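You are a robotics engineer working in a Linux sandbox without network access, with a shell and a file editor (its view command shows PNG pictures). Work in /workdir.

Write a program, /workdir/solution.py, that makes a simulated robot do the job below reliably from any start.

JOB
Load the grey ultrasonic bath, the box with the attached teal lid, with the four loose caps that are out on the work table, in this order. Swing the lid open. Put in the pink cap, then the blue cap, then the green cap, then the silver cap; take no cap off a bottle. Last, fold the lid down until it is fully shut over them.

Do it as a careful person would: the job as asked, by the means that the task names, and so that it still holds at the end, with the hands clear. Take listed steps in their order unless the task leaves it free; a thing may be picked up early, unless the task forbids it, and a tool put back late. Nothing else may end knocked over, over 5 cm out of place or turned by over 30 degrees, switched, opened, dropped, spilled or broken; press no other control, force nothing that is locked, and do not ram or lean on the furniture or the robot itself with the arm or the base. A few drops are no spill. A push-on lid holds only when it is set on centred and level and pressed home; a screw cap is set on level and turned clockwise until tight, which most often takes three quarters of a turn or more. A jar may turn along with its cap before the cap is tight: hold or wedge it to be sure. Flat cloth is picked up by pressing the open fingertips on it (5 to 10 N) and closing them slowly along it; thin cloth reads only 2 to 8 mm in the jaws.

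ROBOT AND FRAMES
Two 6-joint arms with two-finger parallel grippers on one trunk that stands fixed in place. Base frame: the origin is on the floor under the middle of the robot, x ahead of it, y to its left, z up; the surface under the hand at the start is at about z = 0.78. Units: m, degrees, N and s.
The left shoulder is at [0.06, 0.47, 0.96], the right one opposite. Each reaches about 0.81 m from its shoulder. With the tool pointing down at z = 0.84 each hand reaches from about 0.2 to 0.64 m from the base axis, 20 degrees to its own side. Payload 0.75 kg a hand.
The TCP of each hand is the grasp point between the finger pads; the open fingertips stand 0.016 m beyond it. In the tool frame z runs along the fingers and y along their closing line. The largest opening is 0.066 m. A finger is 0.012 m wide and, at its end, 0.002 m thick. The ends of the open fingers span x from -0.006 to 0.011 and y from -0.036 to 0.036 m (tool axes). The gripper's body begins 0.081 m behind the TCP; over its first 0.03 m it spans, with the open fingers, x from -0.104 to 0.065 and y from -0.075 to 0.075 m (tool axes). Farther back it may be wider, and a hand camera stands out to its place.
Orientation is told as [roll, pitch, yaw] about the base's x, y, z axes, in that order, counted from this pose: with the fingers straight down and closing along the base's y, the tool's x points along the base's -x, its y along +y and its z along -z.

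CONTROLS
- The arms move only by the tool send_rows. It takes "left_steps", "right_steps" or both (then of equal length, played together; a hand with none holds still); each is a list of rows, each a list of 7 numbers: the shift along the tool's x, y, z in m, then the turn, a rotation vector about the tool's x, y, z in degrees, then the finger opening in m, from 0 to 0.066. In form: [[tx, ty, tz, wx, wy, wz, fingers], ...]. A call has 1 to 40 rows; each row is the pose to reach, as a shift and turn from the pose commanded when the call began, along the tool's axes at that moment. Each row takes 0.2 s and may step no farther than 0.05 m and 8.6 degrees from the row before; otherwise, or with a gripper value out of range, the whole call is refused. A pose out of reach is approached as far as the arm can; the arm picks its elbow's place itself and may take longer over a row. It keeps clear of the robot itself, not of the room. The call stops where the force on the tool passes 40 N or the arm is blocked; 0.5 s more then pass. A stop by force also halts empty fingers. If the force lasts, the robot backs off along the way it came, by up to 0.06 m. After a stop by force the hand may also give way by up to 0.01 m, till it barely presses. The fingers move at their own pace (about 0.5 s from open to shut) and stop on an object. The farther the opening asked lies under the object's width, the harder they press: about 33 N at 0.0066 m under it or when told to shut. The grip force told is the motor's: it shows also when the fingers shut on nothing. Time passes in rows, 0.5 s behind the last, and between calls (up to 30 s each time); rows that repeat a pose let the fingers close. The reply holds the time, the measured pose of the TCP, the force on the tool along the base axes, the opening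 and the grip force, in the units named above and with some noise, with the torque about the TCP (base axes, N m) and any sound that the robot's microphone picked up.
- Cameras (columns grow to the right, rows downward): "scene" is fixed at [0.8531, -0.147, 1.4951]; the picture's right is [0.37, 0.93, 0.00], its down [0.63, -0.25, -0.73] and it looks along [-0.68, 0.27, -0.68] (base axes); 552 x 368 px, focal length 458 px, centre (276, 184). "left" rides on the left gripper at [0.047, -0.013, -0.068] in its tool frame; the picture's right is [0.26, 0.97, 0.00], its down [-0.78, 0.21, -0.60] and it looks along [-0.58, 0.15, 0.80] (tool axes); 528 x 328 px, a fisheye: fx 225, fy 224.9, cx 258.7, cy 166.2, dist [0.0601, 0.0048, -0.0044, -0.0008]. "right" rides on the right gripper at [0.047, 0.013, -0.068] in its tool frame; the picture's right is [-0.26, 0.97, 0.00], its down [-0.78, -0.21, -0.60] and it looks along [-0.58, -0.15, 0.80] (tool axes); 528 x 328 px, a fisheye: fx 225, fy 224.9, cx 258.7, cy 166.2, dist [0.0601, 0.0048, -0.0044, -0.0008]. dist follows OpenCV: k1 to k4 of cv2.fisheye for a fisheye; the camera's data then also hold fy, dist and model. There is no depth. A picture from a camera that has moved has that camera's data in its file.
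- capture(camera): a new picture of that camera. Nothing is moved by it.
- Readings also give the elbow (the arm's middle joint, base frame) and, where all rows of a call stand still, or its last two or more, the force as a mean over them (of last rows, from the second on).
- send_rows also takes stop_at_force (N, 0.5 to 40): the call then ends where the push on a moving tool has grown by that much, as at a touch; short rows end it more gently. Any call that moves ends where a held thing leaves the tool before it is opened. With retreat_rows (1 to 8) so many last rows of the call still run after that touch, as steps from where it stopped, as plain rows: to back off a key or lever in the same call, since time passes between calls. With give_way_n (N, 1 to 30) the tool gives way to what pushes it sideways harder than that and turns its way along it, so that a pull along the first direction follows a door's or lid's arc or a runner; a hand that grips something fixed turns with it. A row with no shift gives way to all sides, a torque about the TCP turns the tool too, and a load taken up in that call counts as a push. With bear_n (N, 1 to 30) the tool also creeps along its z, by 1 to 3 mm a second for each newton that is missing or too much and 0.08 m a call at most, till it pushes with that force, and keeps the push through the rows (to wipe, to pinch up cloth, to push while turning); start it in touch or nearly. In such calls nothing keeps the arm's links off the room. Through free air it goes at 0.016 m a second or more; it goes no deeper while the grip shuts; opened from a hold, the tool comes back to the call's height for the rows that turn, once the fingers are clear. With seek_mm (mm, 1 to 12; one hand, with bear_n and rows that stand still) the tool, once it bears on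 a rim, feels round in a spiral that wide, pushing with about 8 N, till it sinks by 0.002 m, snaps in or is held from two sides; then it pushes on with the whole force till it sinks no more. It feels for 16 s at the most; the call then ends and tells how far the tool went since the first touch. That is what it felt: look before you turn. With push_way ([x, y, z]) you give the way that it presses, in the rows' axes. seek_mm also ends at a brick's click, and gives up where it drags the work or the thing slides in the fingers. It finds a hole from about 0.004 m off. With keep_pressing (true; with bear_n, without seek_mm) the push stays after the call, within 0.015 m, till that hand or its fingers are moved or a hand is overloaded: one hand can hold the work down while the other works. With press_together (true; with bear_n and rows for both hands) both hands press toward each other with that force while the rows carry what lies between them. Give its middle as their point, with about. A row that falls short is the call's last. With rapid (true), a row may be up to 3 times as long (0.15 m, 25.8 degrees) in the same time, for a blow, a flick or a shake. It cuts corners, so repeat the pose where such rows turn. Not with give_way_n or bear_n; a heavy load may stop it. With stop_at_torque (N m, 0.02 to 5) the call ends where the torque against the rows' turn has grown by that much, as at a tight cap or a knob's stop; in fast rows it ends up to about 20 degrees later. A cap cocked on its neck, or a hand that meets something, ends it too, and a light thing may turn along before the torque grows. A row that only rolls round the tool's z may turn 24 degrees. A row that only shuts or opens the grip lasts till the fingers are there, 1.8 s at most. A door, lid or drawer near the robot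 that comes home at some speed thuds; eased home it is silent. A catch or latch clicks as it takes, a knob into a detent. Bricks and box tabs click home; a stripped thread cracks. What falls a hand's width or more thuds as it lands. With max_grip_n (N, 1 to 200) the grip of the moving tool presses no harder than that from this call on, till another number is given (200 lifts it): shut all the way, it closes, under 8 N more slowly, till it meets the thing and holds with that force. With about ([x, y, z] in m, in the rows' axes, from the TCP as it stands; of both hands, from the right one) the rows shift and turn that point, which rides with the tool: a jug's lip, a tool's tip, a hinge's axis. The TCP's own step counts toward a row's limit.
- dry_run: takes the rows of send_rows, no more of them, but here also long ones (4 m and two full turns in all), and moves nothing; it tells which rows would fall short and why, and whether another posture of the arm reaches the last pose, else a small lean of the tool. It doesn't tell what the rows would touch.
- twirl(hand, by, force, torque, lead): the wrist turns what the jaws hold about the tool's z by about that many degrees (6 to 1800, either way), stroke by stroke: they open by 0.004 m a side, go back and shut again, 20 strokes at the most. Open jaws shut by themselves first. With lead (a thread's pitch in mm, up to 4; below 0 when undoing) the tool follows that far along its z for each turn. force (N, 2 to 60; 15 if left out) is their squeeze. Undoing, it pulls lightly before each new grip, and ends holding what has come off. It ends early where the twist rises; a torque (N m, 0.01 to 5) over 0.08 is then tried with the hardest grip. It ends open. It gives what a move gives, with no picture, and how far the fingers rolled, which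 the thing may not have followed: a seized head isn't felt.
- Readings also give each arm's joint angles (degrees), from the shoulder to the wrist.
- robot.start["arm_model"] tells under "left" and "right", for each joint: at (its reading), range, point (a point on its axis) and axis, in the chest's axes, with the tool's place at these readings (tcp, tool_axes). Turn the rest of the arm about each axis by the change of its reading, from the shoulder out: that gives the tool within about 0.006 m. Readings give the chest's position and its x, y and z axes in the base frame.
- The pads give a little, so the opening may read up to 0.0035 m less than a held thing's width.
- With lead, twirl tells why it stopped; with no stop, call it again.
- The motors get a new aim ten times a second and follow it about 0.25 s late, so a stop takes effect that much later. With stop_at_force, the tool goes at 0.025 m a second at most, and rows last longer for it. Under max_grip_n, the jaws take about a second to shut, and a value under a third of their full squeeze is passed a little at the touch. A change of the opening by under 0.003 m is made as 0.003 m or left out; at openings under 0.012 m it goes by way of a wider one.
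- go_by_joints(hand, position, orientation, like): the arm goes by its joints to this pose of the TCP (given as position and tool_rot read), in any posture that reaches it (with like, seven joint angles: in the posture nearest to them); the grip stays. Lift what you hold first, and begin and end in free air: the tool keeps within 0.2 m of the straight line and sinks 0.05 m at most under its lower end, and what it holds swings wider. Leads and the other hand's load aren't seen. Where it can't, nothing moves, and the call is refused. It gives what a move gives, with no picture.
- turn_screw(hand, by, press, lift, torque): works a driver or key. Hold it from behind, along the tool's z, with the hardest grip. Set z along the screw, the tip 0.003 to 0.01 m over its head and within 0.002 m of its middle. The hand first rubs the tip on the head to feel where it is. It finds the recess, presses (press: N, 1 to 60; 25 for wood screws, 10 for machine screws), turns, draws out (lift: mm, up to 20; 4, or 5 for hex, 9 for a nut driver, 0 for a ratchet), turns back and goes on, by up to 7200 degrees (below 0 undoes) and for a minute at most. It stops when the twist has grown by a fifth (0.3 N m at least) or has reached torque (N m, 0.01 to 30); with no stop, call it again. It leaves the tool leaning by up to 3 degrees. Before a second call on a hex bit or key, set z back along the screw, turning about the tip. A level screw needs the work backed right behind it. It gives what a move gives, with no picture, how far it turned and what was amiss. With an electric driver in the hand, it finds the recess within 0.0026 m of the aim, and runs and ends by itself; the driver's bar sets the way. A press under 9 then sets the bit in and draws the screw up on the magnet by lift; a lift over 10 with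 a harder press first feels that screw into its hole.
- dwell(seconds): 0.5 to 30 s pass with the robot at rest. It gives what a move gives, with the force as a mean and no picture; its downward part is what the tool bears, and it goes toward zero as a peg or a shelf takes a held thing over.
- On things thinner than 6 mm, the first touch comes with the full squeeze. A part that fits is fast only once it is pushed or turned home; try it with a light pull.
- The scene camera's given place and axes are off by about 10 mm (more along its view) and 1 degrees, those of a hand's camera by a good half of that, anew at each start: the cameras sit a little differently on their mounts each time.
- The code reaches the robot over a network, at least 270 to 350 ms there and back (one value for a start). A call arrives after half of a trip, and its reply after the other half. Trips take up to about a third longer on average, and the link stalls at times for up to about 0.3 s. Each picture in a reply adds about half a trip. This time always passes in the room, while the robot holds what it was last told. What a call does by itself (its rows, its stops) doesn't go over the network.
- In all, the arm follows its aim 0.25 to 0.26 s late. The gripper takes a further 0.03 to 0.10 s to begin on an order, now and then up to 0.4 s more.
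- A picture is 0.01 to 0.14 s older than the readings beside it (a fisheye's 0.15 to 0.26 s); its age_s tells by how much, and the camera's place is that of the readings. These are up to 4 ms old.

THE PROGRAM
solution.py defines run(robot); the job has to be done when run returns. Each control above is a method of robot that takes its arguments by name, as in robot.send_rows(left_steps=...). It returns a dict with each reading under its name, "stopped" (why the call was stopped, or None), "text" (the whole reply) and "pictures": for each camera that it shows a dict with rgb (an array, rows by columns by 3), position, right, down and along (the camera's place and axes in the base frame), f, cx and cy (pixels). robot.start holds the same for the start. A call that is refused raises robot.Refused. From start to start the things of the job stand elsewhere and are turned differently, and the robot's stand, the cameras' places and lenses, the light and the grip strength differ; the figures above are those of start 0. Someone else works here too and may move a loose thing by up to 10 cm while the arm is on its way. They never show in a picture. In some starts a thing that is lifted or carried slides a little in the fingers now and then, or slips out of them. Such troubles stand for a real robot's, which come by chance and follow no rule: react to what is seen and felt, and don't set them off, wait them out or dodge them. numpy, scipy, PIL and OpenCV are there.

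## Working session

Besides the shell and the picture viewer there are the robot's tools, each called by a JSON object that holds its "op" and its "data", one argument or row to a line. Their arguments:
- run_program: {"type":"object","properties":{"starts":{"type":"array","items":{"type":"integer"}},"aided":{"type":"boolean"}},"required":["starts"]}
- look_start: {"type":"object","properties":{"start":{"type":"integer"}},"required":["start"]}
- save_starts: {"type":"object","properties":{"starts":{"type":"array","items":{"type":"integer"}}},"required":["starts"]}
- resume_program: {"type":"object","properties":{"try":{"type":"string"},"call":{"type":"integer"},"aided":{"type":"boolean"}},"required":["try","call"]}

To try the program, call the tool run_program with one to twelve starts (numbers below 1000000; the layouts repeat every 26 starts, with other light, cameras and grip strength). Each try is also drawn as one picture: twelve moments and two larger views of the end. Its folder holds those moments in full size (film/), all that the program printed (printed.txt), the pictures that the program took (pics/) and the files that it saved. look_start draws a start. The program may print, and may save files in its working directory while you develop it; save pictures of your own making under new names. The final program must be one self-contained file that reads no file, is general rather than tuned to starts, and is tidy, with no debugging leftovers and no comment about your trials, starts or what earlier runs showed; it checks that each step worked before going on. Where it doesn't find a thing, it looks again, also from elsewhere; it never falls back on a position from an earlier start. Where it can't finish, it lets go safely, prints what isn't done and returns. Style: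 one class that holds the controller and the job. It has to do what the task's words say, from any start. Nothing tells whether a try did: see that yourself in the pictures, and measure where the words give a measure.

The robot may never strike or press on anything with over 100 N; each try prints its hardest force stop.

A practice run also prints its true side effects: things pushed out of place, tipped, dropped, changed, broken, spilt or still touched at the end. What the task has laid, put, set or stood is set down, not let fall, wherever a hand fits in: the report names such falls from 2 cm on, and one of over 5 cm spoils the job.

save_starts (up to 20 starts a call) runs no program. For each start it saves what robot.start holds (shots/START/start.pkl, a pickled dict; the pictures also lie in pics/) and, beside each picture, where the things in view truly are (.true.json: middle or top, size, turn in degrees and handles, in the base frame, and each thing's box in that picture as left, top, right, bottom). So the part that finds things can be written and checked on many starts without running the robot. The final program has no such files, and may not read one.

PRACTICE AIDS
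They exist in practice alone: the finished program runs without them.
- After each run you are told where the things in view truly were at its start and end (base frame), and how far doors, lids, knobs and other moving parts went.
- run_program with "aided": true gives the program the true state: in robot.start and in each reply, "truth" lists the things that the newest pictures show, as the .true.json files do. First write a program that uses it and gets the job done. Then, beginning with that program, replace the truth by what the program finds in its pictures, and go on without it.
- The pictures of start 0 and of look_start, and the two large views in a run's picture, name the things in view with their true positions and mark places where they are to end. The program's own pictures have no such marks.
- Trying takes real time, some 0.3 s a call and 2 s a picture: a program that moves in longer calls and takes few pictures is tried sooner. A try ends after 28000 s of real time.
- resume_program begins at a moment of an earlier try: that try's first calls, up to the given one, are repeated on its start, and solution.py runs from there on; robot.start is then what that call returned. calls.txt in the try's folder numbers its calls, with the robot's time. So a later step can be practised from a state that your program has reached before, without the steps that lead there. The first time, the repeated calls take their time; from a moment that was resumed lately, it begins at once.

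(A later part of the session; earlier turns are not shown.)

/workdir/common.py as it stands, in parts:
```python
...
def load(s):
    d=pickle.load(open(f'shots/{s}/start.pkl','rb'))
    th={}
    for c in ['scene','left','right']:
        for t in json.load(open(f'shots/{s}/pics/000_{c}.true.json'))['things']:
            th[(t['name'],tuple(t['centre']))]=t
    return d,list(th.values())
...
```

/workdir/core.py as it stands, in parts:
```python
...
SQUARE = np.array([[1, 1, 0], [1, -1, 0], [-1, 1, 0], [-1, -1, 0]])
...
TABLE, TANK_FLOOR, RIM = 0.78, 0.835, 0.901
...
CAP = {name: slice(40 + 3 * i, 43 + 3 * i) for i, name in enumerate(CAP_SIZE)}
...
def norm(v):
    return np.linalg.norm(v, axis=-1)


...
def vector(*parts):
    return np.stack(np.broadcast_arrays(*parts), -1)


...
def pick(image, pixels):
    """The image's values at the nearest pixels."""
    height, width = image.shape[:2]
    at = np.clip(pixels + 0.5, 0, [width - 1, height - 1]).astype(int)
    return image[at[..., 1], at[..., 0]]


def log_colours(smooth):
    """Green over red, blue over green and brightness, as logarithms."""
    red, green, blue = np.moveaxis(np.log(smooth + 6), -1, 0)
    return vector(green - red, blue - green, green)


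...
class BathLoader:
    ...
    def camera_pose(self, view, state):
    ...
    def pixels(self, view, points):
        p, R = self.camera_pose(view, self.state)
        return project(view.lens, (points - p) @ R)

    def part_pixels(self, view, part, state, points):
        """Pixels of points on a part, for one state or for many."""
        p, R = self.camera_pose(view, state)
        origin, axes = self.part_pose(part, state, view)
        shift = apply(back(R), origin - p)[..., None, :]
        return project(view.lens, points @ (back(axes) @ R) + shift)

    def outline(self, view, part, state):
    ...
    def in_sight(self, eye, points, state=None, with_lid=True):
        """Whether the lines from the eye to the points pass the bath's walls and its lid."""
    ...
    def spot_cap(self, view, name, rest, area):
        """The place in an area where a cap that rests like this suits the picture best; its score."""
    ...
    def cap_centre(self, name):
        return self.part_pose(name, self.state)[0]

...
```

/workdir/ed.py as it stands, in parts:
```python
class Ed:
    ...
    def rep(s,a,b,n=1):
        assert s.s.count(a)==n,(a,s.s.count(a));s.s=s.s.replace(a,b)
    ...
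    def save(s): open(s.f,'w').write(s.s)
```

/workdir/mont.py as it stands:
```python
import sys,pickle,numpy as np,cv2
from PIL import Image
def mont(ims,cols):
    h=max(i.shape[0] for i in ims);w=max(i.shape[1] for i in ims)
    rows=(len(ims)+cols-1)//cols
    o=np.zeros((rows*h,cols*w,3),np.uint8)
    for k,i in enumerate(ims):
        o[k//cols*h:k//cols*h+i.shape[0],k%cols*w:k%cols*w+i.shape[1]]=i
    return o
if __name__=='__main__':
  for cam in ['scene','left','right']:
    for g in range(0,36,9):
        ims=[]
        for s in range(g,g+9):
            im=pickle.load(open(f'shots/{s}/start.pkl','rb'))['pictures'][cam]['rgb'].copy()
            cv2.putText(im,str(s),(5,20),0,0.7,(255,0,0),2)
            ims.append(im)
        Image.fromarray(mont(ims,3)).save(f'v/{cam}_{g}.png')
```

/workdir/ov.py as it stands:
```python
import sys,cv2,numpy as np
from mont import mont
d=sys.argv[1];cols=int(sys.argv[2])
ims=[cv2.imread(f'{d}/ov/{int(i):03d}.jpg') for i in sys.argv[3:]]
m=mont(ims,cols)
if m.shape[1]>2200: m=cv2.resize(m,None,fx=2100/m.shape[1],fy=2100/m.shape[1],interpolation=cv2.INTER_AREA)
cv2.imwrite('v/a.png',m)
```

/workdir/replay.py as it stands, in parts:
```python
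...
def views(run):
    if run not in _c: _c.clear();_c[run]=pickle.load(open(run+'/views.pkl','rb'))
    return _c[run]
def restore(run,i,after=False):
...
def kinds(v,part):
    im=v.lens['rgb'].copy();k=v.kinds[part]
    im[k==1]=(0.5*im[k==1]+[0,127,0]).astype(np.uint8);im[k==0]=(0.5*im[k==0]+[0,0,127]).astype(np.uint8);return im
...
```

```bash
cd /workdir && cat devwrap.py ed.py variants.py bench.py brep.py replay.py rep.py tr.sh anom.sh
```

```text
import sys,os,time,pickle,traceback
sys.path.insert(0,'/workdir')
import numpy as np,cv2
import core
from core import *
np.set_printoptions(precision=3,suppress=True,linewidth=220)
def fmt(a):
    if isinstance(a,SimpleNamespace):
        if hasattr(a,'cost'): return f"<{a.hand} {getattr(a,'hold','')} c={a.cost:.1f} {a.choice.round(3).tolist()}>"
        if hasattr(a,'camera'): return a.camera
        return str(vars(a))
    if isinstance(a,np.ndarray): return str(a.round(3).tolist()) if a.size<=6 else f'arr{a.shape}'
    if isinstance(a,(list,tuple)): return '['+', '.join(fmt(x) for x in a)+']'
    if callable(a): return 'fn'
    if isinstance(a,float): return f'{a:.4f}'
    if isinstance(a,dict): return str(list(a))
    return str(a)
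class Proxy:
    def __init__(s,robot,dev): s._r=robot;s._d=dev;s.Refused=robot.Refused;s.start=robot.start;s.n=0;s.real={}
    def __getattr__(s,name):
        f=getattr(s._r,name)
        def g(**k):
            s.n+=1
            t=time.time();r=s._d.meddle(name,f,k) or f(**k);s.real[name]=s.real.get(name,0)+time.time()-t
            if 't' in r: s._d.last=r
            if r.get('truth'): s._d.truth=r['truth']
            if r.get('stopped'): s._d.log(f'!! STOPPED {name}: {r["stopped"]}');print('stopped',s.n,r['stopped'][:90])
            txt=r.get('text','')
            for line in txt.split('\n'):
                if any(w in line.lower() for w in('sound','heard','short','reach','thud','click','left the','slid')): s._d.log('   ## '+line[:300]);r.get('stopped') or print(s.n,line[:100])
            s._d.replies.append((s.n,name,k,{a:b for a,b in r.items() if a!='pictures'}))
            return r
        return g
class Dev(BathLoader):
    def __init__(s,robot):
        s.depth=0;s.f=open('trace.txt','w');s.t0=time.time();s.views=[];s.replies=[];s.truth=None;s.last=robot.start;s.notes=[]
        os.makedirs('ov',exist_ok=True)
        super().__init__(Proxy(robot,s))
    faults=()
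    def fault(s,*key):
        for f in s.faults:
            if tuple(f[:len(key)])==key:
                s.faults.remove(f);s.log(f'?? FAULT {f}');return f
    def meddle(s,name,f,k):
        """Practice only: let go of a load on purpose, to exercise the recovery."""
        if name!='send_rows' or 'max_grip_n' in k: return
        key=next(iter(k));rows=k[key];hand=key[:-6]
        what=s.held[1] if s.held else 'lid' if s.gap[hand]==0 else None
        s.count=s.count+1 if what and what==getattr(s,'what',None) else 0;s.what=what
        F=s.fault('drop',what,s.count)
        if not F: return
        f(**{key:rows[:max(1,int(len(rows)*F[3]))]})
        f(**{key:[[0]*6+[0.034]]*2});r=dict(f(**{key:[[0]*6+[0.0 if s.held else 0.034]]*2}))
        r['stopped']='(practice) the load left the tool';return r
    def log(s,t):
        s.f.write(f"{s.robot.n:4d} {s.last.get('t',0):6.1f} "+'  '*s.depth+t+'\n');s.f.flush()
    def capture(s,camera):
        v=super().capture(camera);s.view=v
        s.views.append(dict(n=s.robot.n,camera=camera,lens=v.lens,reading={k:x for k,x in s.reading.items() if k not in('pictures','text')},state=s.state.copy(),cov=s.covariance.copy(),caps={k:dict(vars(c)) for k,c in s.caps.items()},white=dict(s.white),truth=s.truth,held=s.held))
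        return v
    def fuse(s,view,part,*a):
        s.note=None;r=super().fuse(view,part,*a);s.notes.append(f"{'+' if r else '-'}{s.note}");return r
    def see_cap(s,view,name):
        s.score=0;r=super().see_cap(view,name);s.notes.append(f"{name}:{s.score:.2f}");return r
    def look(s,camera,sought=()):
        s.notes=[];r=super().look(camera,sought);v=s.view
        im=cv2.resize(v.lens['rgb'],None,fx=2,fy=2,interpolation=cv2.INTER_CUBIC)
        for part,col in [('lid',(255,0,0))]+[(n,(255,255,0) if n in r else (255,0,255)) for n,c in s.caps.items() if c.known]:
            pts,_=s.outline(v,part,s.state)
            for p in s.part_pixels(v,part,s.state,pts):
                if np.isfinite(p).all() and np.abs(p).max()<5000: cv2.circle(im,tuple(int(x) for x in (p*2+0.5).round()),1,col,-1)
        cv2.putText(im,f'{len(s.views)-1} {camera} #{s.robot.n}',(8,30),0,1,(255,0,0),2)
        cv2.imwrite(f'ov/{len(s.views)-1:03d}.jpg',im[...,::-1],[cv2.IMWRITE_JPEG_QUALITY,88])
        s.views[-1]['after']=s.state.copy();s.views[-1]['caps_after']={k:dict(vars(c)) for k,c in s.caps.items()}
        caps=' '.join(f"{n[0]}{'L' if c.lying else ''}{'T' if c.floor>TABLE else ''}({s.state[CAP[n]][0]:.3f},{s.state[CAP[n]][1]:.3f})" for n,c in s.caps.items() if c.known)
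        s.log(f"look[{len(s.views)-1}] {camera} {sorted(r)} bath({s.state[0]:.4f},{s.state[1]:.4f},{s.state[2]/DEG:.1f}) lid {s.state[3]/DEG:.1f} {caps} | "+' '.join(s.notes).replace("'",'').replace(', ',','))
        return r
    def reach(s,hand,path,tolerance=0.0015):
        n=s.robot.n;r=super().reach(hand,path,tolerance)
        d=forward(hand,s.true_joints(hand))[0]-forward(hand,path[-1])[0]
        s.log(f"reach {hand} -> {r} calls {s.robot.n-n} miss {(d*1000).round(1)}");return r
def wrap(name):
    f=getattr(BathLoader,name)
    def g(s,*a,**k):
        s.log(f"{name}({', '.join(fmt(x) for x in a)})");s.depth+=1;t=time.process_time()
        try: r=f(s,*a,**k)
        finally: s.depth-=1
        if r is not None: s.log(f"  = {fmt(r)}")
        return r
    setattr(Dev,name,g)
def quiet(name):
    f=getattr(BathLoader,name)
    def g(s,*a,**k):
        t=time.process_time();r=f(s,*a,**k)
        s.log(f"{name}({', '.join(fmt(x) for x in a)}) = {fmt(r)} [{time.process_time()-t:.1f}s]");return r
    setattr(Dev,name,g)
for n in 'calibrate measure_lid take_lid leave_lid carry_lid swing_lid set_lid find_cap confirm_cap check_load pick_cap put_cap cap_lost deliver load_cap give_up'.split(): wrap(n)
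for n in 'plan_leg plan_pick plan_put plan_transfer grip cap_stays bath_stays'.split(): quiet(n)
_pt,_ps,_pp=Dev.plan_transfer,BathLoader.plan_swing,Dev.plan_put
def plan_transfer(s,name,may):
    F=s.fault('cap',name)
    if F: s.state[CAP[name]][:2]+=F[2:4]
    F=s.fault('bath',name)
    if F:
        b=s.state[BATH].copy();s.state[BATH]+=F[2:5];s.move_load(b)
    return _pt(s,name,may)
def plan_swing(s,end):
    F=s.fault('bath','open' if end>1 else 'shut')
    if F:
        b=s.state[BATH].copy();s.state[BATH]+=F[2:5];s.move_load(b)
    return _ps(s,end)
Dev.plan_transfer=plan_transfer;Dev.plan_swing=plan_swing
def run(robot):
    d=Dev(robot)
    if os.path.exists('/workdir/faults.txt'):
        for i,line in enumerate(open('/workdir/faults.txt')):
            try: os.mkdir(f'/workdir/faultlock/{i}')
            except FileExistsError: continue
            d.faults=eval(line);print('faults',d.faults);break
    try: d.run()
    except Exception: print(traceback.format_exc()[-1500:])
    finally:
        pickle.dump(d.views,open('views.pkl','wb'));pickle.dump(d.replies,open('replies.pkl','wb'))
        print(f"calls {d.robot.n} t {d.last.get('t')} real {time.time()-d.t0:.0f} cpu {time.process_time():.0f}",{k:round(v) for k,v in d.robot.real.items()})
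class Ed:
    def __init__(s,f='core.py'): s.f=f;s.s=open(f).read()
    def rep(s,a,b,n=1):
        assert s.s.count(a)==n,(a,s.s.count(a));s.s=s.s.replace(a,b)
    def between(s,a,b,new):
        i=s.s.index(a);j=s.s.index(b,i+1);s.s=s.s[:i]+new+s.s[j:]
    def save(s): open(s.f,'w').write(s.s)
from replay import *
def edges_hp(smooth,sig,keep,base=2):
    return edge_dirs(smooth-keep*cv2.GaussianBlur(smooth,(0,0),sig),smooth,base)
def edge_dirs(im,smooth,base):
    gx, gy = (cv2.Sobel(im, cv2.CV_32F, *order) / 8 for order in ((1, 0), (0, 1)))
    tensor = vector(dot(gx, gx) - dot(gy, gy), 2 * dot(gx, gy), dot(gx, gx) + dot(gy, gy))
    tensor = cv2.GaussianBlur(tensor, (0, 0), 0.7)
    grain = 3 * np.percentile(tensor[..., 2][smooth[..., 1] > 40], 30) + base
    return tensor[..., :2] / (tensor[..., 2:] + grain)
G=[slice(0,8),slice(8,16),slice(16,20),slice(20,24),slice(24,32)]
def make(n,self,view):
    E=edges_hp(view.smooth,3,1,1) if 'h' in n else edges_hp(view.smooth,2,1,0.5) if 'H' in n else view.edges
    name='silver'
    def f(rest,area,avoid):
        eye, axes = self.camera_pose(view, self.state);kind = view.kinds[name]
        def cost(places):
            centre, R = self.cap_pose(name, places, rest)
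            points, outward = cap_outline(apply(back(R), eye - centre), *CAP_SIZE[name])
            rim, beyond, core = (project(view.lens, (centre[:, None] + local @ back(R) - eye) @ axes)
                                 for local in (points, points + 0.004 * outward, 0.55 * points))
            nx, ny = np.moveaxis(unit(beyond - rim), -1, 0)
            edge = dot(pick(E, rim), vector(nx * nx - ny * ny, 2 * nx * ny))
            filled = (pick(kind, core) == 1).mean(1)
            plain = (pick(view.plain, rim) & pick(view.plain, beyond))
            edge=np.where(plain, edge, 0.1);s=edge.mean(1)
            if 'g' in n:
                g=np.sort(vector(*(edge[:,k].mean(1) for k in G)),1);s=g@np.array([.25,.25,.2,.15,.15])
            if 'G' in n:
                g=np.sort(edge.reshape(-1,8,4).mean(2),1);s=g@np.array([.17,.17,.15,.13,.11,.09,.09,.09])
            if 'o' in n:
                far=project(view.lens, (centre[:, None] + (points+0.009*outward)[:,:24] @ back(R) - eye) @ axes)
                s=s-0.5*(norm(pick(E,far))*pick(view.plain,far)).mean(1)+0.1
            return -s * np.minimum(1.15 * filled, 1) ** 2
        count = int(np.prod(area[1] - area[0]) / 0.0012 ** 2)
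        places = self.rng.uniform([*area[0], 0], [*area[1], np.pi], (count*(3 if count<3000 else 1), 3))
        centres = self.cap_pose(name, places, rest)[0]
        pixels = self.pixels(view, centres)
        keep = pick(kind, pixels) == 1
        if avoid is not None: keep&=norm(places[:,:2]-avoid)>0.035
        places, centres, pixels = places[keep], centres[keep], pixels[keep]
        keep = self.in_sight(eye, centres)&((self.from_bath(centres) == 0) == (rest.floor == TANK_FLOOR))
        for other in self.other_caps(name, rest.floor):
            keep &= norm(centres - other) > (0.035 if rest.floor == TABLE else 0.016)
        if not keep.any(): return 0.0,None,0
        size = view.lens["f"] * CAP_SIZE[name][1] / np.median(norm(centres - eye))
        edges = E * view.plain[..., None]
        curved = (cv2.GaussianBlur(norm(edges), (0, 0), size) - norm(cv2.GaussianBlur(edges, (0, 0), size)))
        places = places[keep][np.argsort(-pick(curved, pixels[keep]))[:15000]]
        place, worst = evolve(self.rng, cost, places, np.array([0.002, 0.002, 0.4]), 5, 150)
        return -worst,place,norm(eye-np.r_[place[:2],rest.floor])
    return f
from replay import *
import importlib,variants
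items=[it for it in pickle.load(open('silverset.pkl','rb'))]
rng=np.random.default_rng(1);sel=[]
for it in items:
    if it['run'].endswith('start22') and it['i']>50: continue
    it['kind']='U' if it['floor']==TABLE else 'UT'
    if it['run'] in('runs/014_start12','runs/015_start15') and it['floor']==TANK_FLOOR: continue
    if it['i']>16 and rng.random()<0.33 or rng.random()<0.08 or (it['floor']==TANK_FLOOR and rng.random()<0.3): sel.append(it)
for i in [42,43,44]: sel.append(dict(run='runs/017_start26',i=i,place=np.array([.434,-.076]),floor=TABLE,lying=True,kind='L'))
for i in [47,48,49,50,53,54,55,56,57,58,59,60,61,62,63,72,73,74,75,76,77,78,79,80,81]: sel.append(dict(run='runs/017_start26',i=i,place=np.array([.439,-.080]),floor=TABLE,lying=True,kind='L'))
for i in [66,84]: sel.append(dict(run='runs/017_start29',i=i,place=np.array([.478,-.005]),floor=TANK_FLOOR,lying=True,kind='LT'))
for i in [47,48,49,50,51,52,53]: sel.append(dict(run='runs/017_start33',i=i,place=np.array([.376,-.152]),floor=TABLE,lying=False,kind='U'))
k=int(sys.argv[1]);names=sys.argv[2].split(',');runs=sorted({it['run'] for it in sel})[k::2];out=[]
AREA=np.array([[0.23,-0.385],[0.67,0.385]])
for it in sel:
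    if it['run'] not in runs: continue
    L,v=restore(it['run'],it['i'],True);eye=L.camera_pose(v,L.state)[0];row=dict(it)
    vis=False
    if it['place'] is not None:
        c=np.r_[it['place'],it['floor']+.012];px=L.pixels(v,c+0.012*SQUARE)
        vis=bool(pick(v.valid,px).all() and L.in_sight(eye,c[None])[0] and (pick(v.kinds['fingers'],px)==1).mean()<0.3);row['dist']=norm(c-eye)
    row['vis']=vis
    for n in names:
        f=variants.make(n,L,v);r={}
        for ly in(False,True):
            if vis: r['true',ly]=f(NS(lying=ly,floor=it['floor']),it['place']+np.array([[-1],[1]])*(0.008 if it['i']>16 and it['kind']!='LT' else 0.018),None)
            for floor,area in [(TABLE,AREA)]+[(TANK_FLOOR,L.state[:2]+[[-.08],[.08]])]*bool(L.state[LID]>1):
                r['false',ly,floor]=f(NS(lying=ly,floor=floor),area,it['place'])
        row[n]=r
    out.append(row)
pickle.dump(out,open(f'bench{k}.pkl','wb'))
from replay import *
R=pickle.load(open('bench0.pkl','rb'))+pickle.load(open('bench1.pkl','rb'))
print(len(R),'views')
for n in [k for k in R[0] if isinstance(R[0][k],dict)]:
    print('=====',n)
    for kind in('U','UT','L','LT'):
        S=[r for r in R if r['vis'] and r['kind']==kind and r['dist']<0.27];ly=kind[0]=='L'
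        t=np.array([r[n]['true',ly][0] for r in S]);o=np.array([r[n]['true',not ly][0] for r in S])
        if len(S): print(f' true {kind:2s} n={len(S)}',np.percentile(t,[5,10,25,50,75]).round(2),' margin over other pose',np.percentile(t-o,[0,5,10,25,50]).round(2))
    for ly in(False,True):
        for fl in(TABLE,TANK_FLOOR):
            F=sorted([(r[n]['false',ly,fl][0],r['run'].split('start')[1],r['i'],r[n]['false',ly,fl][2]) for r in R if ('false',ly,fl) in r[n]],reverse=True)
            print(' false','L' if ly else 'U','T' if fl>TABLE else '-',' '.join(f'{a:.2f}({b}/{c}@{d:.2f})' for a,b,c,d in F[:5]),'p90',round(F[len(F)//10][0],2))
import sys,pickle,numpy as np,cv2,core,glob
from core import *
from mont import mont
from types import SimpleNamespace as NS
np.set_printoptions(precision=3,suppress=True,linewidth=220)
_c={}
def views(run):
    if run not in _c: _c.clear();_c[run]=pickle.load(open(run+'/views.pkl','rb'))
    return _c[run]
def restore(run,i,after=False):
    V=views(run);d=V[i];L=BathLoader(NS(start=d['reading']))
    for h in HANDS:
        e=next(x for x in V if x['camera']==h);L.reading=e['reading'];L.white=dict(d['white']);L.prepare(h,e['lens'])
    L.reading=d['reading'];L.white=dict(d['white'])
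    L.state=(d['after'] if after else d['state']).copy();L.covariance=d['cov'].copy()
    for k,c in d['caps_after' if after else 'caps'].items(): vars(L.caps[k]).update(c)
    L.bath_known=i>4;L.held=d.get('held')
    return L,L.prepare(d['camera'],d['lens'])
def kinds(v,part):
    im=v.lens['rgb'].copy();k=v.kinds[part]
    im[k==1]=(0.5*im[k==1]+[0,127,0]).astype(np.uint8);im[k==0]=(0.5*im[k==0]+[0,0,127]).astype(np.uint8);return im
if __name__=='__main__':
    ims=[]
    for i in map(int,sys.argv[3:]):
        L,v=restore(sys.argv[1],i);im=kinds(v,sys.argv[2]);cv2.putText(im,str(i),(5,20),0,.7,(255,0,0),2);ims.append(im);print(i,L.white[v.camera])
    cv2.imwrite('v/a.png',mont(ims,3)[...,::-1])
import sys,pickle,numpy as np
from core import *
np.set_printoptions(precision=3,suppress=True,linewidth=220)
R=pickle.load(open(sys.argv[1]+'/replies.pkl','rb'))
a,b=int(sys.argv[2]),int(sys.argv[3])
for n,name,k,r in R:
    if a<=n<=b and name!='capture':
        for h in HANDS:
            if h+'_steps' in k or k.get('hand')==h:
                rows=np.array(k.get(h+'_steps',[[0]*7]))
                print(n,name,h,len(rows),'t',r['t'],'pos',r[h+'_position'],'F',r[h+'_contact_force'],'gap',r[h+'_finger_gap'],'q',r[h+'_joint angles'],r['stopped'] and 'STOP')
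                if len(sys.argv)>4: print(rows);print(r['text'][:1500] if r['stopped'] else '')
#!/bin/bash
# short trace: no plan/grip details
grep -v "plan_put\|plan_pick\|  = \(True\|left\|right\)$\|cap_stays.*True\|grip(.*0.06\|put_cap\|deliver\|pick_cap\|= \[\[" $1/trace.txt | sed 's/ [pbgs]L\?T\?(0[^)]*)//g; s/\(pink\|blue\|green\|silver\):0.00//g; s/  */ /g' | cut -c1-${2:-200}
#!/bin/bash
for r in "$@"; do echo "== $r  relays $(grep -c 'plan_transfer' $r/trace.txt) putcosts $(grep -o 'deliver([a-z]*, <[a-z]*  c=[0-9.]*' $r/trace.txt | sed 's/.*c=//' | tr '\n' ' ')"; grep -- "-(lid,0.[4-9]\|##\|STOP\|False\|find_cap\|lost\|give_up\|None$" $r/trace.txt | sed 's/ [pbgs]L\?T\?(0[^)]*)//g; s/\(pink\|blue\|green\|silver\):0.00//g; s/  */ /g' | cut -c1-170; done
```

```bash
cd /workdir && rm -f faults.txt && ls shots | head -30 | tr '\n' ' ' && python3 - <<'E'
import json,glob,numpy as np
P={}
for s in range(26):
    f=glob.glob(f'shots/{s}/**/*scene*.true.json',recursive=True)
    if not f: continue
    d=json.load(open(f[0]))
    if s==0: print(json.dumps(d)[:1500])
    T=d if isinstance(d,list) else d.get('things',d)
    row=[]
    for t in T:
        n=t.get('name','');
        if 'cap' in n or 'bath' in n:
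            p=t.get('middle') or t.get('top');row.append(f"{n[:12]}({p[0]:.2f},{p[1]:.2f})")
    print(s,' '.join(row))
E
```

```text
0 1 10 11 12 13 14 15 16 17 18 19 2 20 21 22 23 24 25 26 27 28 29 3 30 31 32 33 34 35 {"time_s": 0.0, "things": [{"name": "bath lid", "centre": [0.43, 0.023, 0.903], "handles": [[0.426, 0.005, 0.93]], "moves": "turns", "axis": [-0.98, 0.21, 0.0], "pivot": [0.443, 0.084, 0.901], "now": -0.0, "shut_open": [0.0, 100.0], "box": [235, 210, 320, 307]}, {"name": "spray cap", "centre": [0.49, 0.2, 0.794], "size": [0.021, 0.021, 0.027], "yaw": -90.0, "tilt": 0, "foot_top_z": [0.78, 0.807], "box": [372, 280, 385, 297]}, {"name": "spray cap", "centre": [0.45, -0.1, 0.794], "size": [0.021, 0.021, 0.027], "yaw": -90.0, "tilt": 0, "foot_top_z": [0.78, 0.807], "box": [203, 316, 216, 334]}, {"name": "spray cap", "centre": [0.41, 0.2, 0.794], "size": [0.021, 0.021, 0.027], "yaw": -90.0, "tilt": 0, "foot_top_z": [0.78, 0.807], "box": [351, 246, 363, 263]}, {"name": "roll-on cap", "centre": [0.38, -0.1, 0.794], "size": [0.017, 0.017, 0.028], "yaw": -90.0, "tilt": 0, "foot_top_z": [0.78, 0.808], "box": [193, 283, 204, 299]}, {"name": "bath start button", "centre": [0.458, -0.043, 0.836], "handles": [[0.458, -0.045, 0.836]], "moves": "slides", "axis": [0.21, 0.98, 0.0], "now": -0.0, "shut_open": [0.0, 0.003], "box": [240, 297, 244, 311]}, {"name": "ultrasonic bath", "centre": [0.431, 0.028, 0.842], "size": [0.178, 0.12, 0.124], "yaw": -12.0, "tilt": 0, "foot_top_z": [0.78, 0.904], "box": [235, 216, 321, 343]}, {"name": "ultrasonic bath cord", "centre": [0.584, -0.042, 0.791], "corners": [[0.62, -0.2, 0.813], [0.594, 0.059, 0.783], [0.501, 0.069, 0.805], [0.594, -0.19, 0.81]], "topTraceback (most recent call last):
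  File "<stdin>", line 13, in <module>
TypeError: 'NoneType' object is not subscriptable
```

```bash
cd /workdir && python3 - <<'E'
import json,glob,numpy as np
for s in range(26):
    f=glob.glob(f'shots/{s}/**/*scene*.true.json',recursive=True)
    d=json.load(open(f[0]))
    row=[]
    for t in d['things']:
        n=t['name']
        if n in('spray cap','roll-on cap','ultrasonic bath'):
            p=t['centre'];row.append(f"{n[:2]}({p[0]:.2f},{p[1]:.2f})"+(f"@{t['yaw']:.0f}" if n[0]=='u' else ''))
    print(s,' '.join(row))
E
```

```text
0 sp(0.49,0.20) sp(0.45,-0.10) sp(0.41,0.20) ro(0.38,-0.10) ul(0.43,0.03)@-12
1 sp(0.49,0.20) sp(0.45,-0.10) sp(0.41,0.20) ro(0.38,-0.10) ul(0.41,0.04)@-130
2 sp(0.49,0.10) sp(0.45,-0.20) sp(0.41,0.10) ro(0.38,-0.20) ul(0.49,-0.01)@176
3 sp(0.49,0.10) sp(0.45,-0.20) sp(0.41,0.10) ro(0.38,-0.20) ul(0.46,-0.03)@-4
4 sp(0.49,0.15) sp(0.45,-0.15) sp(0.41,0.15) ro(0.38,-0.15) ul(0.41,0.05)@-171
5 sp(0.49,0.20) sp(0.45,-0.10) sp(0.41,0.20) ro(0.38,-0.10) ul(0.46,0.04)@-78
6 sp(0.49,0.15) sp(0.45,-0.15) sp(0.41,0.15) ro(0.38,-0.15) ul(0.40,0.01)@-10
7 sp(0.49,0.15) sp(0.45,-0.15) sp(0.41,0.15) ro(0.38,-0.15) ul(0.43,0.00)@137
8 sp(0.49,0.15) sp(0.45,-0.15) sp(0.41,0.15) ro(0.38,-0.15) ul(0.35,-0.01)@-162
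9 sp(0.49,0.15) sp(0.45,-0.15) sp(0.41,0.15) ro(0.38,-0.15) ul(0.37,0.01)@-24
10 sp(0.54,0.20) sp(0.50,-0.10) sp(0.46,0.20) ro(0.43,-0.10) ul(0.51,0.04)@-116
11 sp(0.49,0.15) sp(0.45,-0.15) sp(0.41,0.15) ro(0.38,-0.15) ul(0.43,0.04)@-174
12 sp(0.49,0.15) sp(0.45,-0.15) sp(0.41,0.15) ro(0.38,-0.15) ul(0.50,0.02)@110
13 sp(0.49,0.15) sp(0.45,-0.15) sp(0.41,0.15) ro(0.38,-0.15) ul(0.45,0.02)@135
14 sp(0.49,0.15) sp(0.45,-0.15) sp(0.41,0.15) ro(0.38,-0.15) ul(0.37,-0.04)@-3
15 sp(0.54,0.15) sp(0.50,-0.15) sp(0.46,0.15) ro(0.43,-0.15) ul(0.51,0.03)@-174
16 sp(0.49,0.10) sp(0.45,-0.20) sp(0.41,0.10) ro(0.38,-0.20) ul(0.40,-0.02)@-8
17 sp(0.49,0.10) sp(0.45,-0.20) sp(0.41,0.10) ro(0.38,-0.20) ul(0.48,-0.04)@-26
18 sp(0.49,0.15) sp(0.45,-0.15) sp(0.41,0.15) ro(0.38,-0.15) ul(0.45,0.01)@-121
19 sp(0.49,0.10) sp(0.45,-0.20) sp(0.41,0.10) ro(0.38,-0.20) ul(0.40,-0.06)@-113
20 sp(0.54,0.20) sp(0.49,-0.10) sp(0.46,0.20) ro(0.43,-0.10) ul(0.42,0.09)@-180
21 sp(0.49,0.10) sp(0.45,-0.20) sp(0.41,0.10) ro(0.38,-0.20) ul(0.50,-0.03)@-138
22 sp(0.49,0.10) sp(0.45,-0.20) sp(0.41,0.10) ro(0.38,-0.20) ul(0.41,-0.05)@173
23 sp(0.49,0.15) sp(0.45,-0.15) sp(0.41,0.15) ro(0.38,-0.15) ul(0.43,-0.04)@170
24 sp(0.49,0.20) sp(0.45,-0.10) sp(0.41,0.20) ro(0.38,-0.10) ul(0.55,0.04)@-84
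25 sp(0.49,0.15) sp(0.45,-0.15) sp(0.41,0.15) ro(0.38,-0.15) ul(0.40,0.02)@-44
```

```bash
cd /workdir && cp core.py old/core_v3.py && python3 - <<'E'
from ed import Ed
e=Ed()
e.rep('WORK_AREA = np.array([[0.23, -0.42], [0.67, 0.42]])','WORK_AREA = np.array([[0.27, -0.38], [0.67, 0.38]])')
e.rep('''    """Doubled-angle direction of the edge at each pixel, fading to nothing in the grain."""
    gx, gy = (cv2.Sobel(smooth, cv2.CV_32F, *order) / 8 for order in ((1, 0), (0, 1)))
''','''    """Doubled-angle direction of the sharp edge at each pixel, fading to nothing in the grain."""
    sharp = smooth - cv2.GaussianBlur(smooth, (0, 0), 3)
    gx, gy = (cv2.Sobel(sharp, cv2.CV_32F, *order) / 8 for order in ((1, 0), (0, 1)))
''')
e.rep('[smooth[..., 1] > 40], 30) + 2','[smooth[..., 1] > 40], 30) + 1')
e.rep('''                plain = (pick(view.plain, rim) & pick(view.plain, beyond))
                return -np.where(plain, edge, 0.1).mean(1) * np.minimum(1.15 * filled, 1) ** 2
''','''                edge = np.where(pick(view.plain, rim) & pick(view.plain, beyond), edge, 0.1)
                sides = np.sort(vector(*(side.mean(1) for side in np.split(edge, [8, 16, 20, 24], 1))))
                return -(sides @ [0.25, 0.25, 0.2, 0.15, 0.15]) * np.minimum(1.15 * filled, 1) ** 2
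''')
e.rep("count = int(np.prod(area[1] - area[0]) / 0.0012 ** 2)","count = max(int(np.prod(area[1] - area[0]) / 0.0012 ** 2), 5000)")
e.save()
E
cat > evalcaps.py <<'E'
# score every cap known after each recorded view with the present core, and compare with the recorded outcome
from replay import *
import re
out=[]
runs=sys.argv[2:]
for run in runs:
    V=views(run)
    for i,d in enumerate(V):
        if i<12 or 'after' not in d or i%int(sys.argv[1]): continue
        L,v=restore(run,i,True)
        for name,c in L.caps.items():
            if not c.known or (name,v.camera)==('silver','scene'): continue
            cen=L.cap_centre(name);eye=L.camera_pose(v,L.state)[0];px=L.pixels(v,cen+0.012*SQUARE)
            if not(pick(v.valid,px).all() and L.in_sight(eye,cen[None])[0] and (pick(v.kinds['fingers'],px)==1).mean()<0.3): continue
            r=[]
            for ly in(False,True):
                p,s=L.spot_cap(v,name,NS(lying=ly,floor=c.floor),cen[:2]+[[-.025],[.025]]);r+=[s,norm(p[:2]-cen[:2]) if p is not None else 1]
            out.append((run,i,name,v.camera,c.floor>TABLE,c.lying,norm(cen-eye),*r))
pickle.dump(out,open(f'ev_{runs[0][-2:]}.pkl','wb'))
E
(time python3 evalcaps.py 2 runs/016_start1{6,7,8,9} runs/017_start32) 2>&1 | tail -5 & (python3 evalcaps.py 2 runs/016_start2{0,1,3,5} runs/016_start1040) ; wait; ls ev_*
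```

```text
real	0m31.483s
user	0m30.298s
sys	0m0.763s
ev_16.pkl
ev_20.pkl
```

```bash
cd /workdir && cat > evrep.py <<'E'
import pickle,glob,numpy as np
R=sum((pickle.load(open(f,'rb')) for f in glob.glob('ev_*.pkl')),[])
for sil in (False,True):
  for cam in('scene','hand'):
    for tank in(False,True):
      for far in (False,True):
        S=[r for r in R if (r[2]=='silver')==sil and (r[3]=='scene')==(cam=='scene') and r[4]==tank and (r[6]>0.27)==far and not r[5]]
        if not S: continue
        u=np.array([r[7] for r in S]);l=np.array([r[9] for r in S])
        print('silver' if sil else 'colour',cam,'tank' if tank else 'table','far' if far else 'near',len(S),'upright',np.percentile(u,[0,5,10,25,50,75]).round(2),'margin',np.percentile(u-l,[0,5,10,50]).round(2))
print([ (r[0][-2:],r[1],r[2],r[3],r[4],round(r[6],2),round(r[7],2),round(r[9],2)) for r in R if r[2]!='silver' and r[3]!='scene' and (r[7]<0.5 or r[5])])
E
python3 evrep.py; python3 ov.py runs/017_start32 3 28 29 30 49 50 51
```

```text
colour scene table far 21 upright [0.66 0.66 0.71 0.76 0.82 0.85] margin [0.03 0.03 0.05 0.11]
colour scene tank far 3 upright [0.59 0.61 0.62 0.65 0.71 0.72] margin [0.04 0.04 0.04 0.06]
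colour hand table near 46 upright [0.54 0.61 0.64 0.72 0.77 0.81] margin [0.   0.04 0.07 0.19]
colour hand table far 36 upright [0.55 0.6  0.62 0.67 0.73 0.77] margin [-0.05 -0.01  0.01  0.08]
colour hand tank near 77 upright [0.08 0.64 0.71 0.77 0.84 0.89] margin [0.02 0.13 0.16 0.26]
silver hand table near 24 upright [0.07 0.1  0.2  0.48 0.59 0.75] margin [-0.07 -0.06 -0.05  0.14]
silver hand table far 37 upright [0.1  0.23 0.29 0.56 0.6  0.65] margin [-0.14 -0.09 -0.08  0.12]
silver hand tank near 8 upright [0.27 0.29 0.32 0.49 0.6  0.62] margin [-0.1  -0.09 -0.09  0.19]
[('25', 32, 'blue', 'right', True, np.float64(0.21), np.float64(0.2), np.float64(0.18)), ('32', 40, 'pink', 'left', True, np.float64(0.2), np.float64(0.08), np.float64(0.02)), ('32', 74, 'pink', 'left', True, np.float64(0.26), np.float64(0.35), np.float64(0.21))]
```

View /workdir/v/a.png

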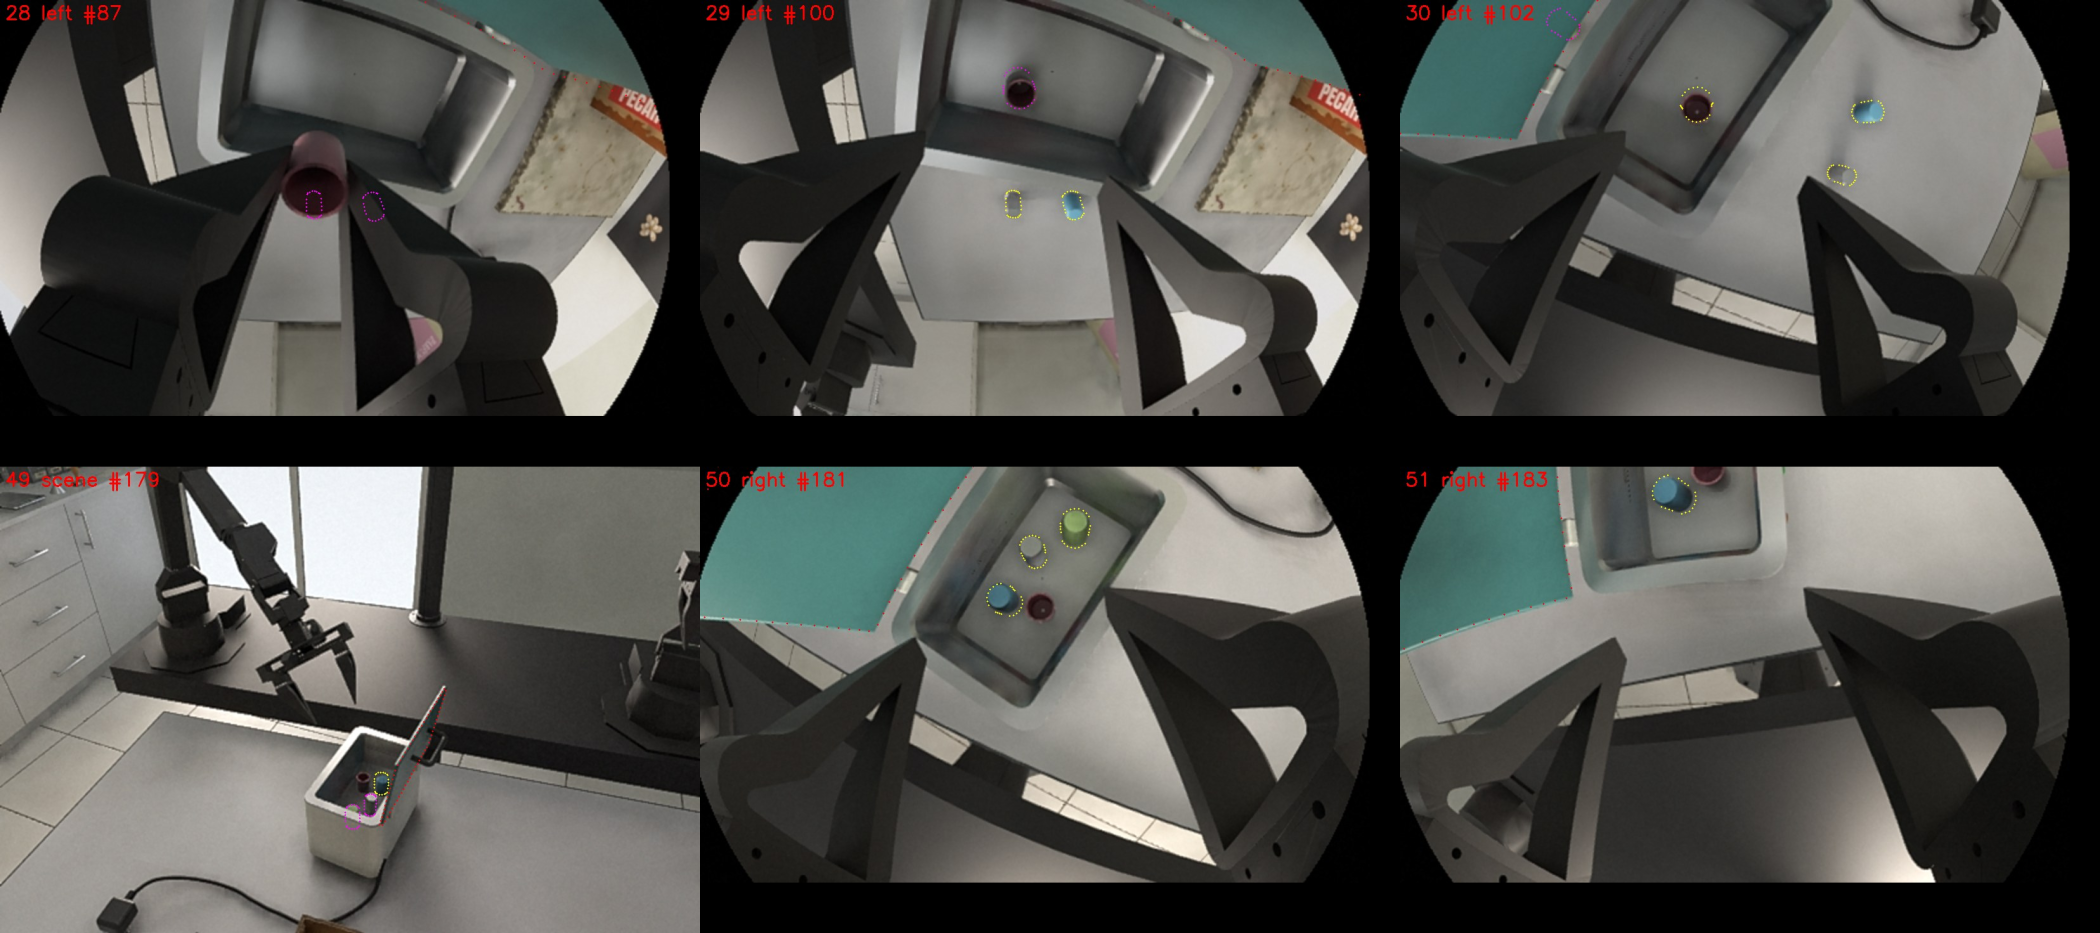

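```bash
cd /workdir && python3 - <<'E'
from replay import *
for i,(x,y) in [(29,(1020-700,92)),(30,(1697-1400,108)),(50,(1041-700,606-467))]:
    L,v=restore('runs/017_start32',i,True)
    c=log_colours(v.smooth)-L.white[v.camera]
    u,w=int(x*528/700),int(y*528/700)
    for dx in(-12,-9,-6,-3,0,3,6,9,12): print(i,dx,c[w,u+dx].round(2),v.lens['rgb'][w,u+dx],v.kinds['pink'][w,u+dx])
# how much of ordinary pictures would become pink with a lower limit
import glob
for run in ['runs/016_start16','runs/016_start19','runs/016_start21','runs/016_start25','runs/016_start5033','runs/017_start32']:
    V=views(run);o=[]
    for i in range(5,len(V),5):
        L,v=restore(run,i,True);a,b,light=np.moveaxis(log_colours(v.smooth)-L.white[v.camera],-1,0)
        r=[]
        for m in ((a < -0.2) & (b > -0.02 * a) & (b < -0.5 * a),(a > 0.18) & (b > 0.2 * a) & (b < 0.8 * a),(b < -0.18) & (a > -0.15 * b) & (a < -0.9 * b)):
            r.append([int(cv2.morphologyEx((m&(light>t)&v.valid).astype(np.uint8),cv2.MORPH_OPEN,np.ones((3,3),np.uint8)).sum()) for t in(-1.2,-1.5,-2.0,-2.6)])
        o.append(r)
    print(run,np.mean(o,0).round().tolist())
E
```

```text
29 -12 [ 0.03  0.02 -0.03] [127 129 128] -1
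29 -9 [ 0.03  0.02 -0.05] [124 126 125] -1
29 -6 [ 0.03  0.01 -0.06] [123 125 123] -1
29 -3 [ 0.03  0.01 -0.1 ] [118 120 119] -1
29 0 [-0.06  0.01 -0.57] [77 72 70] -1
29 3 [-0.32  0.03 -1.62] [29 19 19] 0
29 6 [-0.5   0.04 -2.19] [20 10 10] 0
29 9 [-0.4   0.07 -2.01] [22 13 14] 0
29 12 [-0.32  0.06 -1.87] [25 16 17] 0
30 -12 [ 0.03 -0.02 -0.33] [93 95 90] -1
30 -9 [ 0.03 -0.02 -0.34] [92 94 89] -1
30 -6 [ 0.03 -0.02 -0.37] [88 90 86] -1
30 -3 [-0.08  0.01 -0.45] [92 84 83] -1
30 0 [-0.39  0.09 -1.08] [59 35 38] 1
30 3 [-0.44  0.12 -1.3 ] [57 35 39] 1
30 6 [-0.35  0.08 -1.36] [45 30 32] 1
30 9 [-0.3   0.07 -1.38] [42 29 31] 1
30 12 [-0.29  0.06 -1.39] [42 30 32] 1
50 -12 [ 0.39  0.15 -0.81] [50 75 85] 0
50 -9 [ 0.26  0.12 -1.01] [48 62 67] 0
50 -6 [ 0.08  0.05 -0.91] [63 66 67] 0
50 -3 [ 0.02  0.01 -0.75] [82 82 79] 0
50 0 [-0.07  0.02 -0.73] [92 84 82] 0
50 3 [-0.31  0.06 -1.18] [73 49 50] 0
50 6 [-0.57  0.14 -1.94] [39 18 21] 0
50 9 [-0.54  0.12 -1.98] [38 19 21] 0
50 12 [-0.52  0.1  -1.94] [35 16 18] 0
runs/016_start16 [[545.0, 548.0, 548.0, 553.0], [466.0, 477.0, 487.0, 487.0], [371.0, 371.0, 371.0, 371.0]]
runs/016_start19 [[410.0, 410.0, 410.0, 410.0], [223.0, 240.0, 252.0, 254.0], [318.0, 318.0, 318.0, 318.0]]
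runs/016_start21 [[846.0, 912.0, 925.0, 932.0], [476.0, 521.0, 549.0, 556.0], [212.0, 212.0, 212.0, 212.0]]
runs/016_start25 [[581.0, 631.0, 656.0, 675.0], [147.0, 161.0, 161.0, 161.0], [49.0, 49.0, 49.0, 49.0]]
runs/016_start5033 [[785.0, 820.0, 894.0, 907.0], [248.0, 249.0, 250.0, 250.0], [279.0, 279.0, 279.0, 279.0]]
runs/017_start32 [[265.0, 296.0, 375.0, 454.0], [179.0, 200.0, 218.0, 218.0], [200.0, 205.0, 205.0, 205.0]]
```

```bash
cd /workdir && python3 - <<'E'
from ed import Ed
e=Ed()
e.rep('(b < -0.5 * a) & (light > -1.5)','(b < -0.5 * a) & (light > -2.5)')
e.rep('(b < 0.8 * a) & (light > -1.2)','(b < 0.8 * a) & (light > -2)')
e.rep('(a < -0.9 * b) & (light > -1.2)','(a < -0.9 * b) & (light > -2)')
e.save()
E
python3 - <<'E'
from replay import *
R=sum((pickle.load(open(f,'rb')) for f in glob.glob('ev_*.pkl')),[])
S=[r for r in R if r[2]=='silver' and r[7]<0.4]
ims=[]
for r in S:
    L,v=restore(r[0],r[1],True);u=L.pixels(v,L.cap_centre('silver')).astype(int)
    im=cv2.copyMakeBorder(v.lens['rgb'],50,50,50,50,0)[u[1]:u[1]+100,u[0]:u[0]+100]
    im=cv2.resize(im,None,fx=3,fy=3,interpolation=cv2.INTER_CUBIC);cv2.putText(im,f'{r[0][-2:]}/{r[1]} {r[7]:.2f} {r[9]:.2f} d{r[6]:.2f}',(4,20),0,.6,(255,0,0),2);ims.append(im)
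cv2.imwrite('v/a.png',mont(ims,6)[...,::-1])
E
```

```text
(no output)
```

View /workdir/v/a.png

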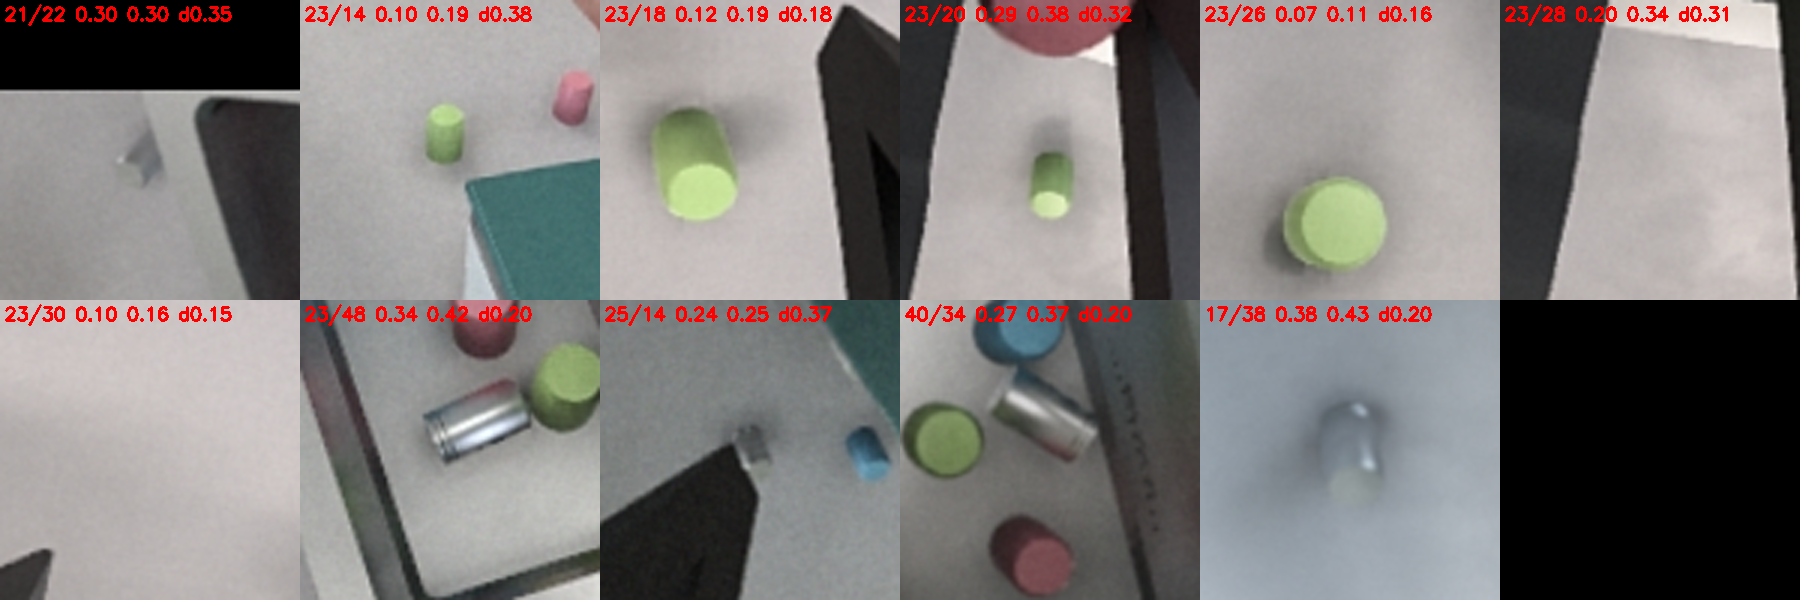

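```bash
cd /workdir && python3 - <<'E'
from replay import *
items=[('runs/016_start23',48,None),('runs/016_start1040',34,None),('runs/017_start29',66,(.478,-.005)),('runs/017_start29',84,(.478,-.005))]+[('runs/017_start26',i,(.437,-.078)) for i in(42,43,44,47,48,49,53,56)]
ims=[]
for run,i,pl in items:
    L,v=restore(run,i,True);fl=TABLE if '26' in run else TANK_FLOOR
    c=np.array(pl) if pl else L.cap_centre('silver')[:2]
    p,s=L.spot_cap(v,'silver',NS(lying=True,floor=fl),c+[[-.025],[.025]]);p2,s2=L.spot_cap(v,'silver',NS(lying=False,floor=fl),c+[[-.025],[.025]])
    if p is None: continue
    L.state[CAP['silver']]=p;L.caps['silver']=NS(known=True,lying=True,floor=fl)
    u=L.pixels(v,L.cap_centre('silver')).astype(int)
    a=v.lens['rgb'].copy();b=kinds(v,'silver');b[v.plain]=a[v.plain]
    px=L.part_pixels(v,'silver',L.state,L.outline(v,'silver',L.state)[0])
    row=[]
    for im in(a,b):
        im=cv2.copyMakeBorder(im,40,40,40,40,0)[u[1]:u[1]+80,u[0]:u[0]+80]
        im=cv2.resize(im,None,fx=3,fy=3,interpolation=cv2.INTER_CUBIC);row.append(im)
    for q in (px-u+40+.5)*3: cv2.circle(row[1],tuple(q.astype(int)),1,(255,0,0),-1)
    im=np.hstack(row);cv2.putText(im,f'{run[-2:]}/{i} L{s:.2f} U{s2:.2f}',(4,20),0,.6,(255,0,0),2);ims.append(im)
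cv2.imwrite('v/a.png',mont(ims,4)[...,::-1])
E
```

```text
(no output)
```

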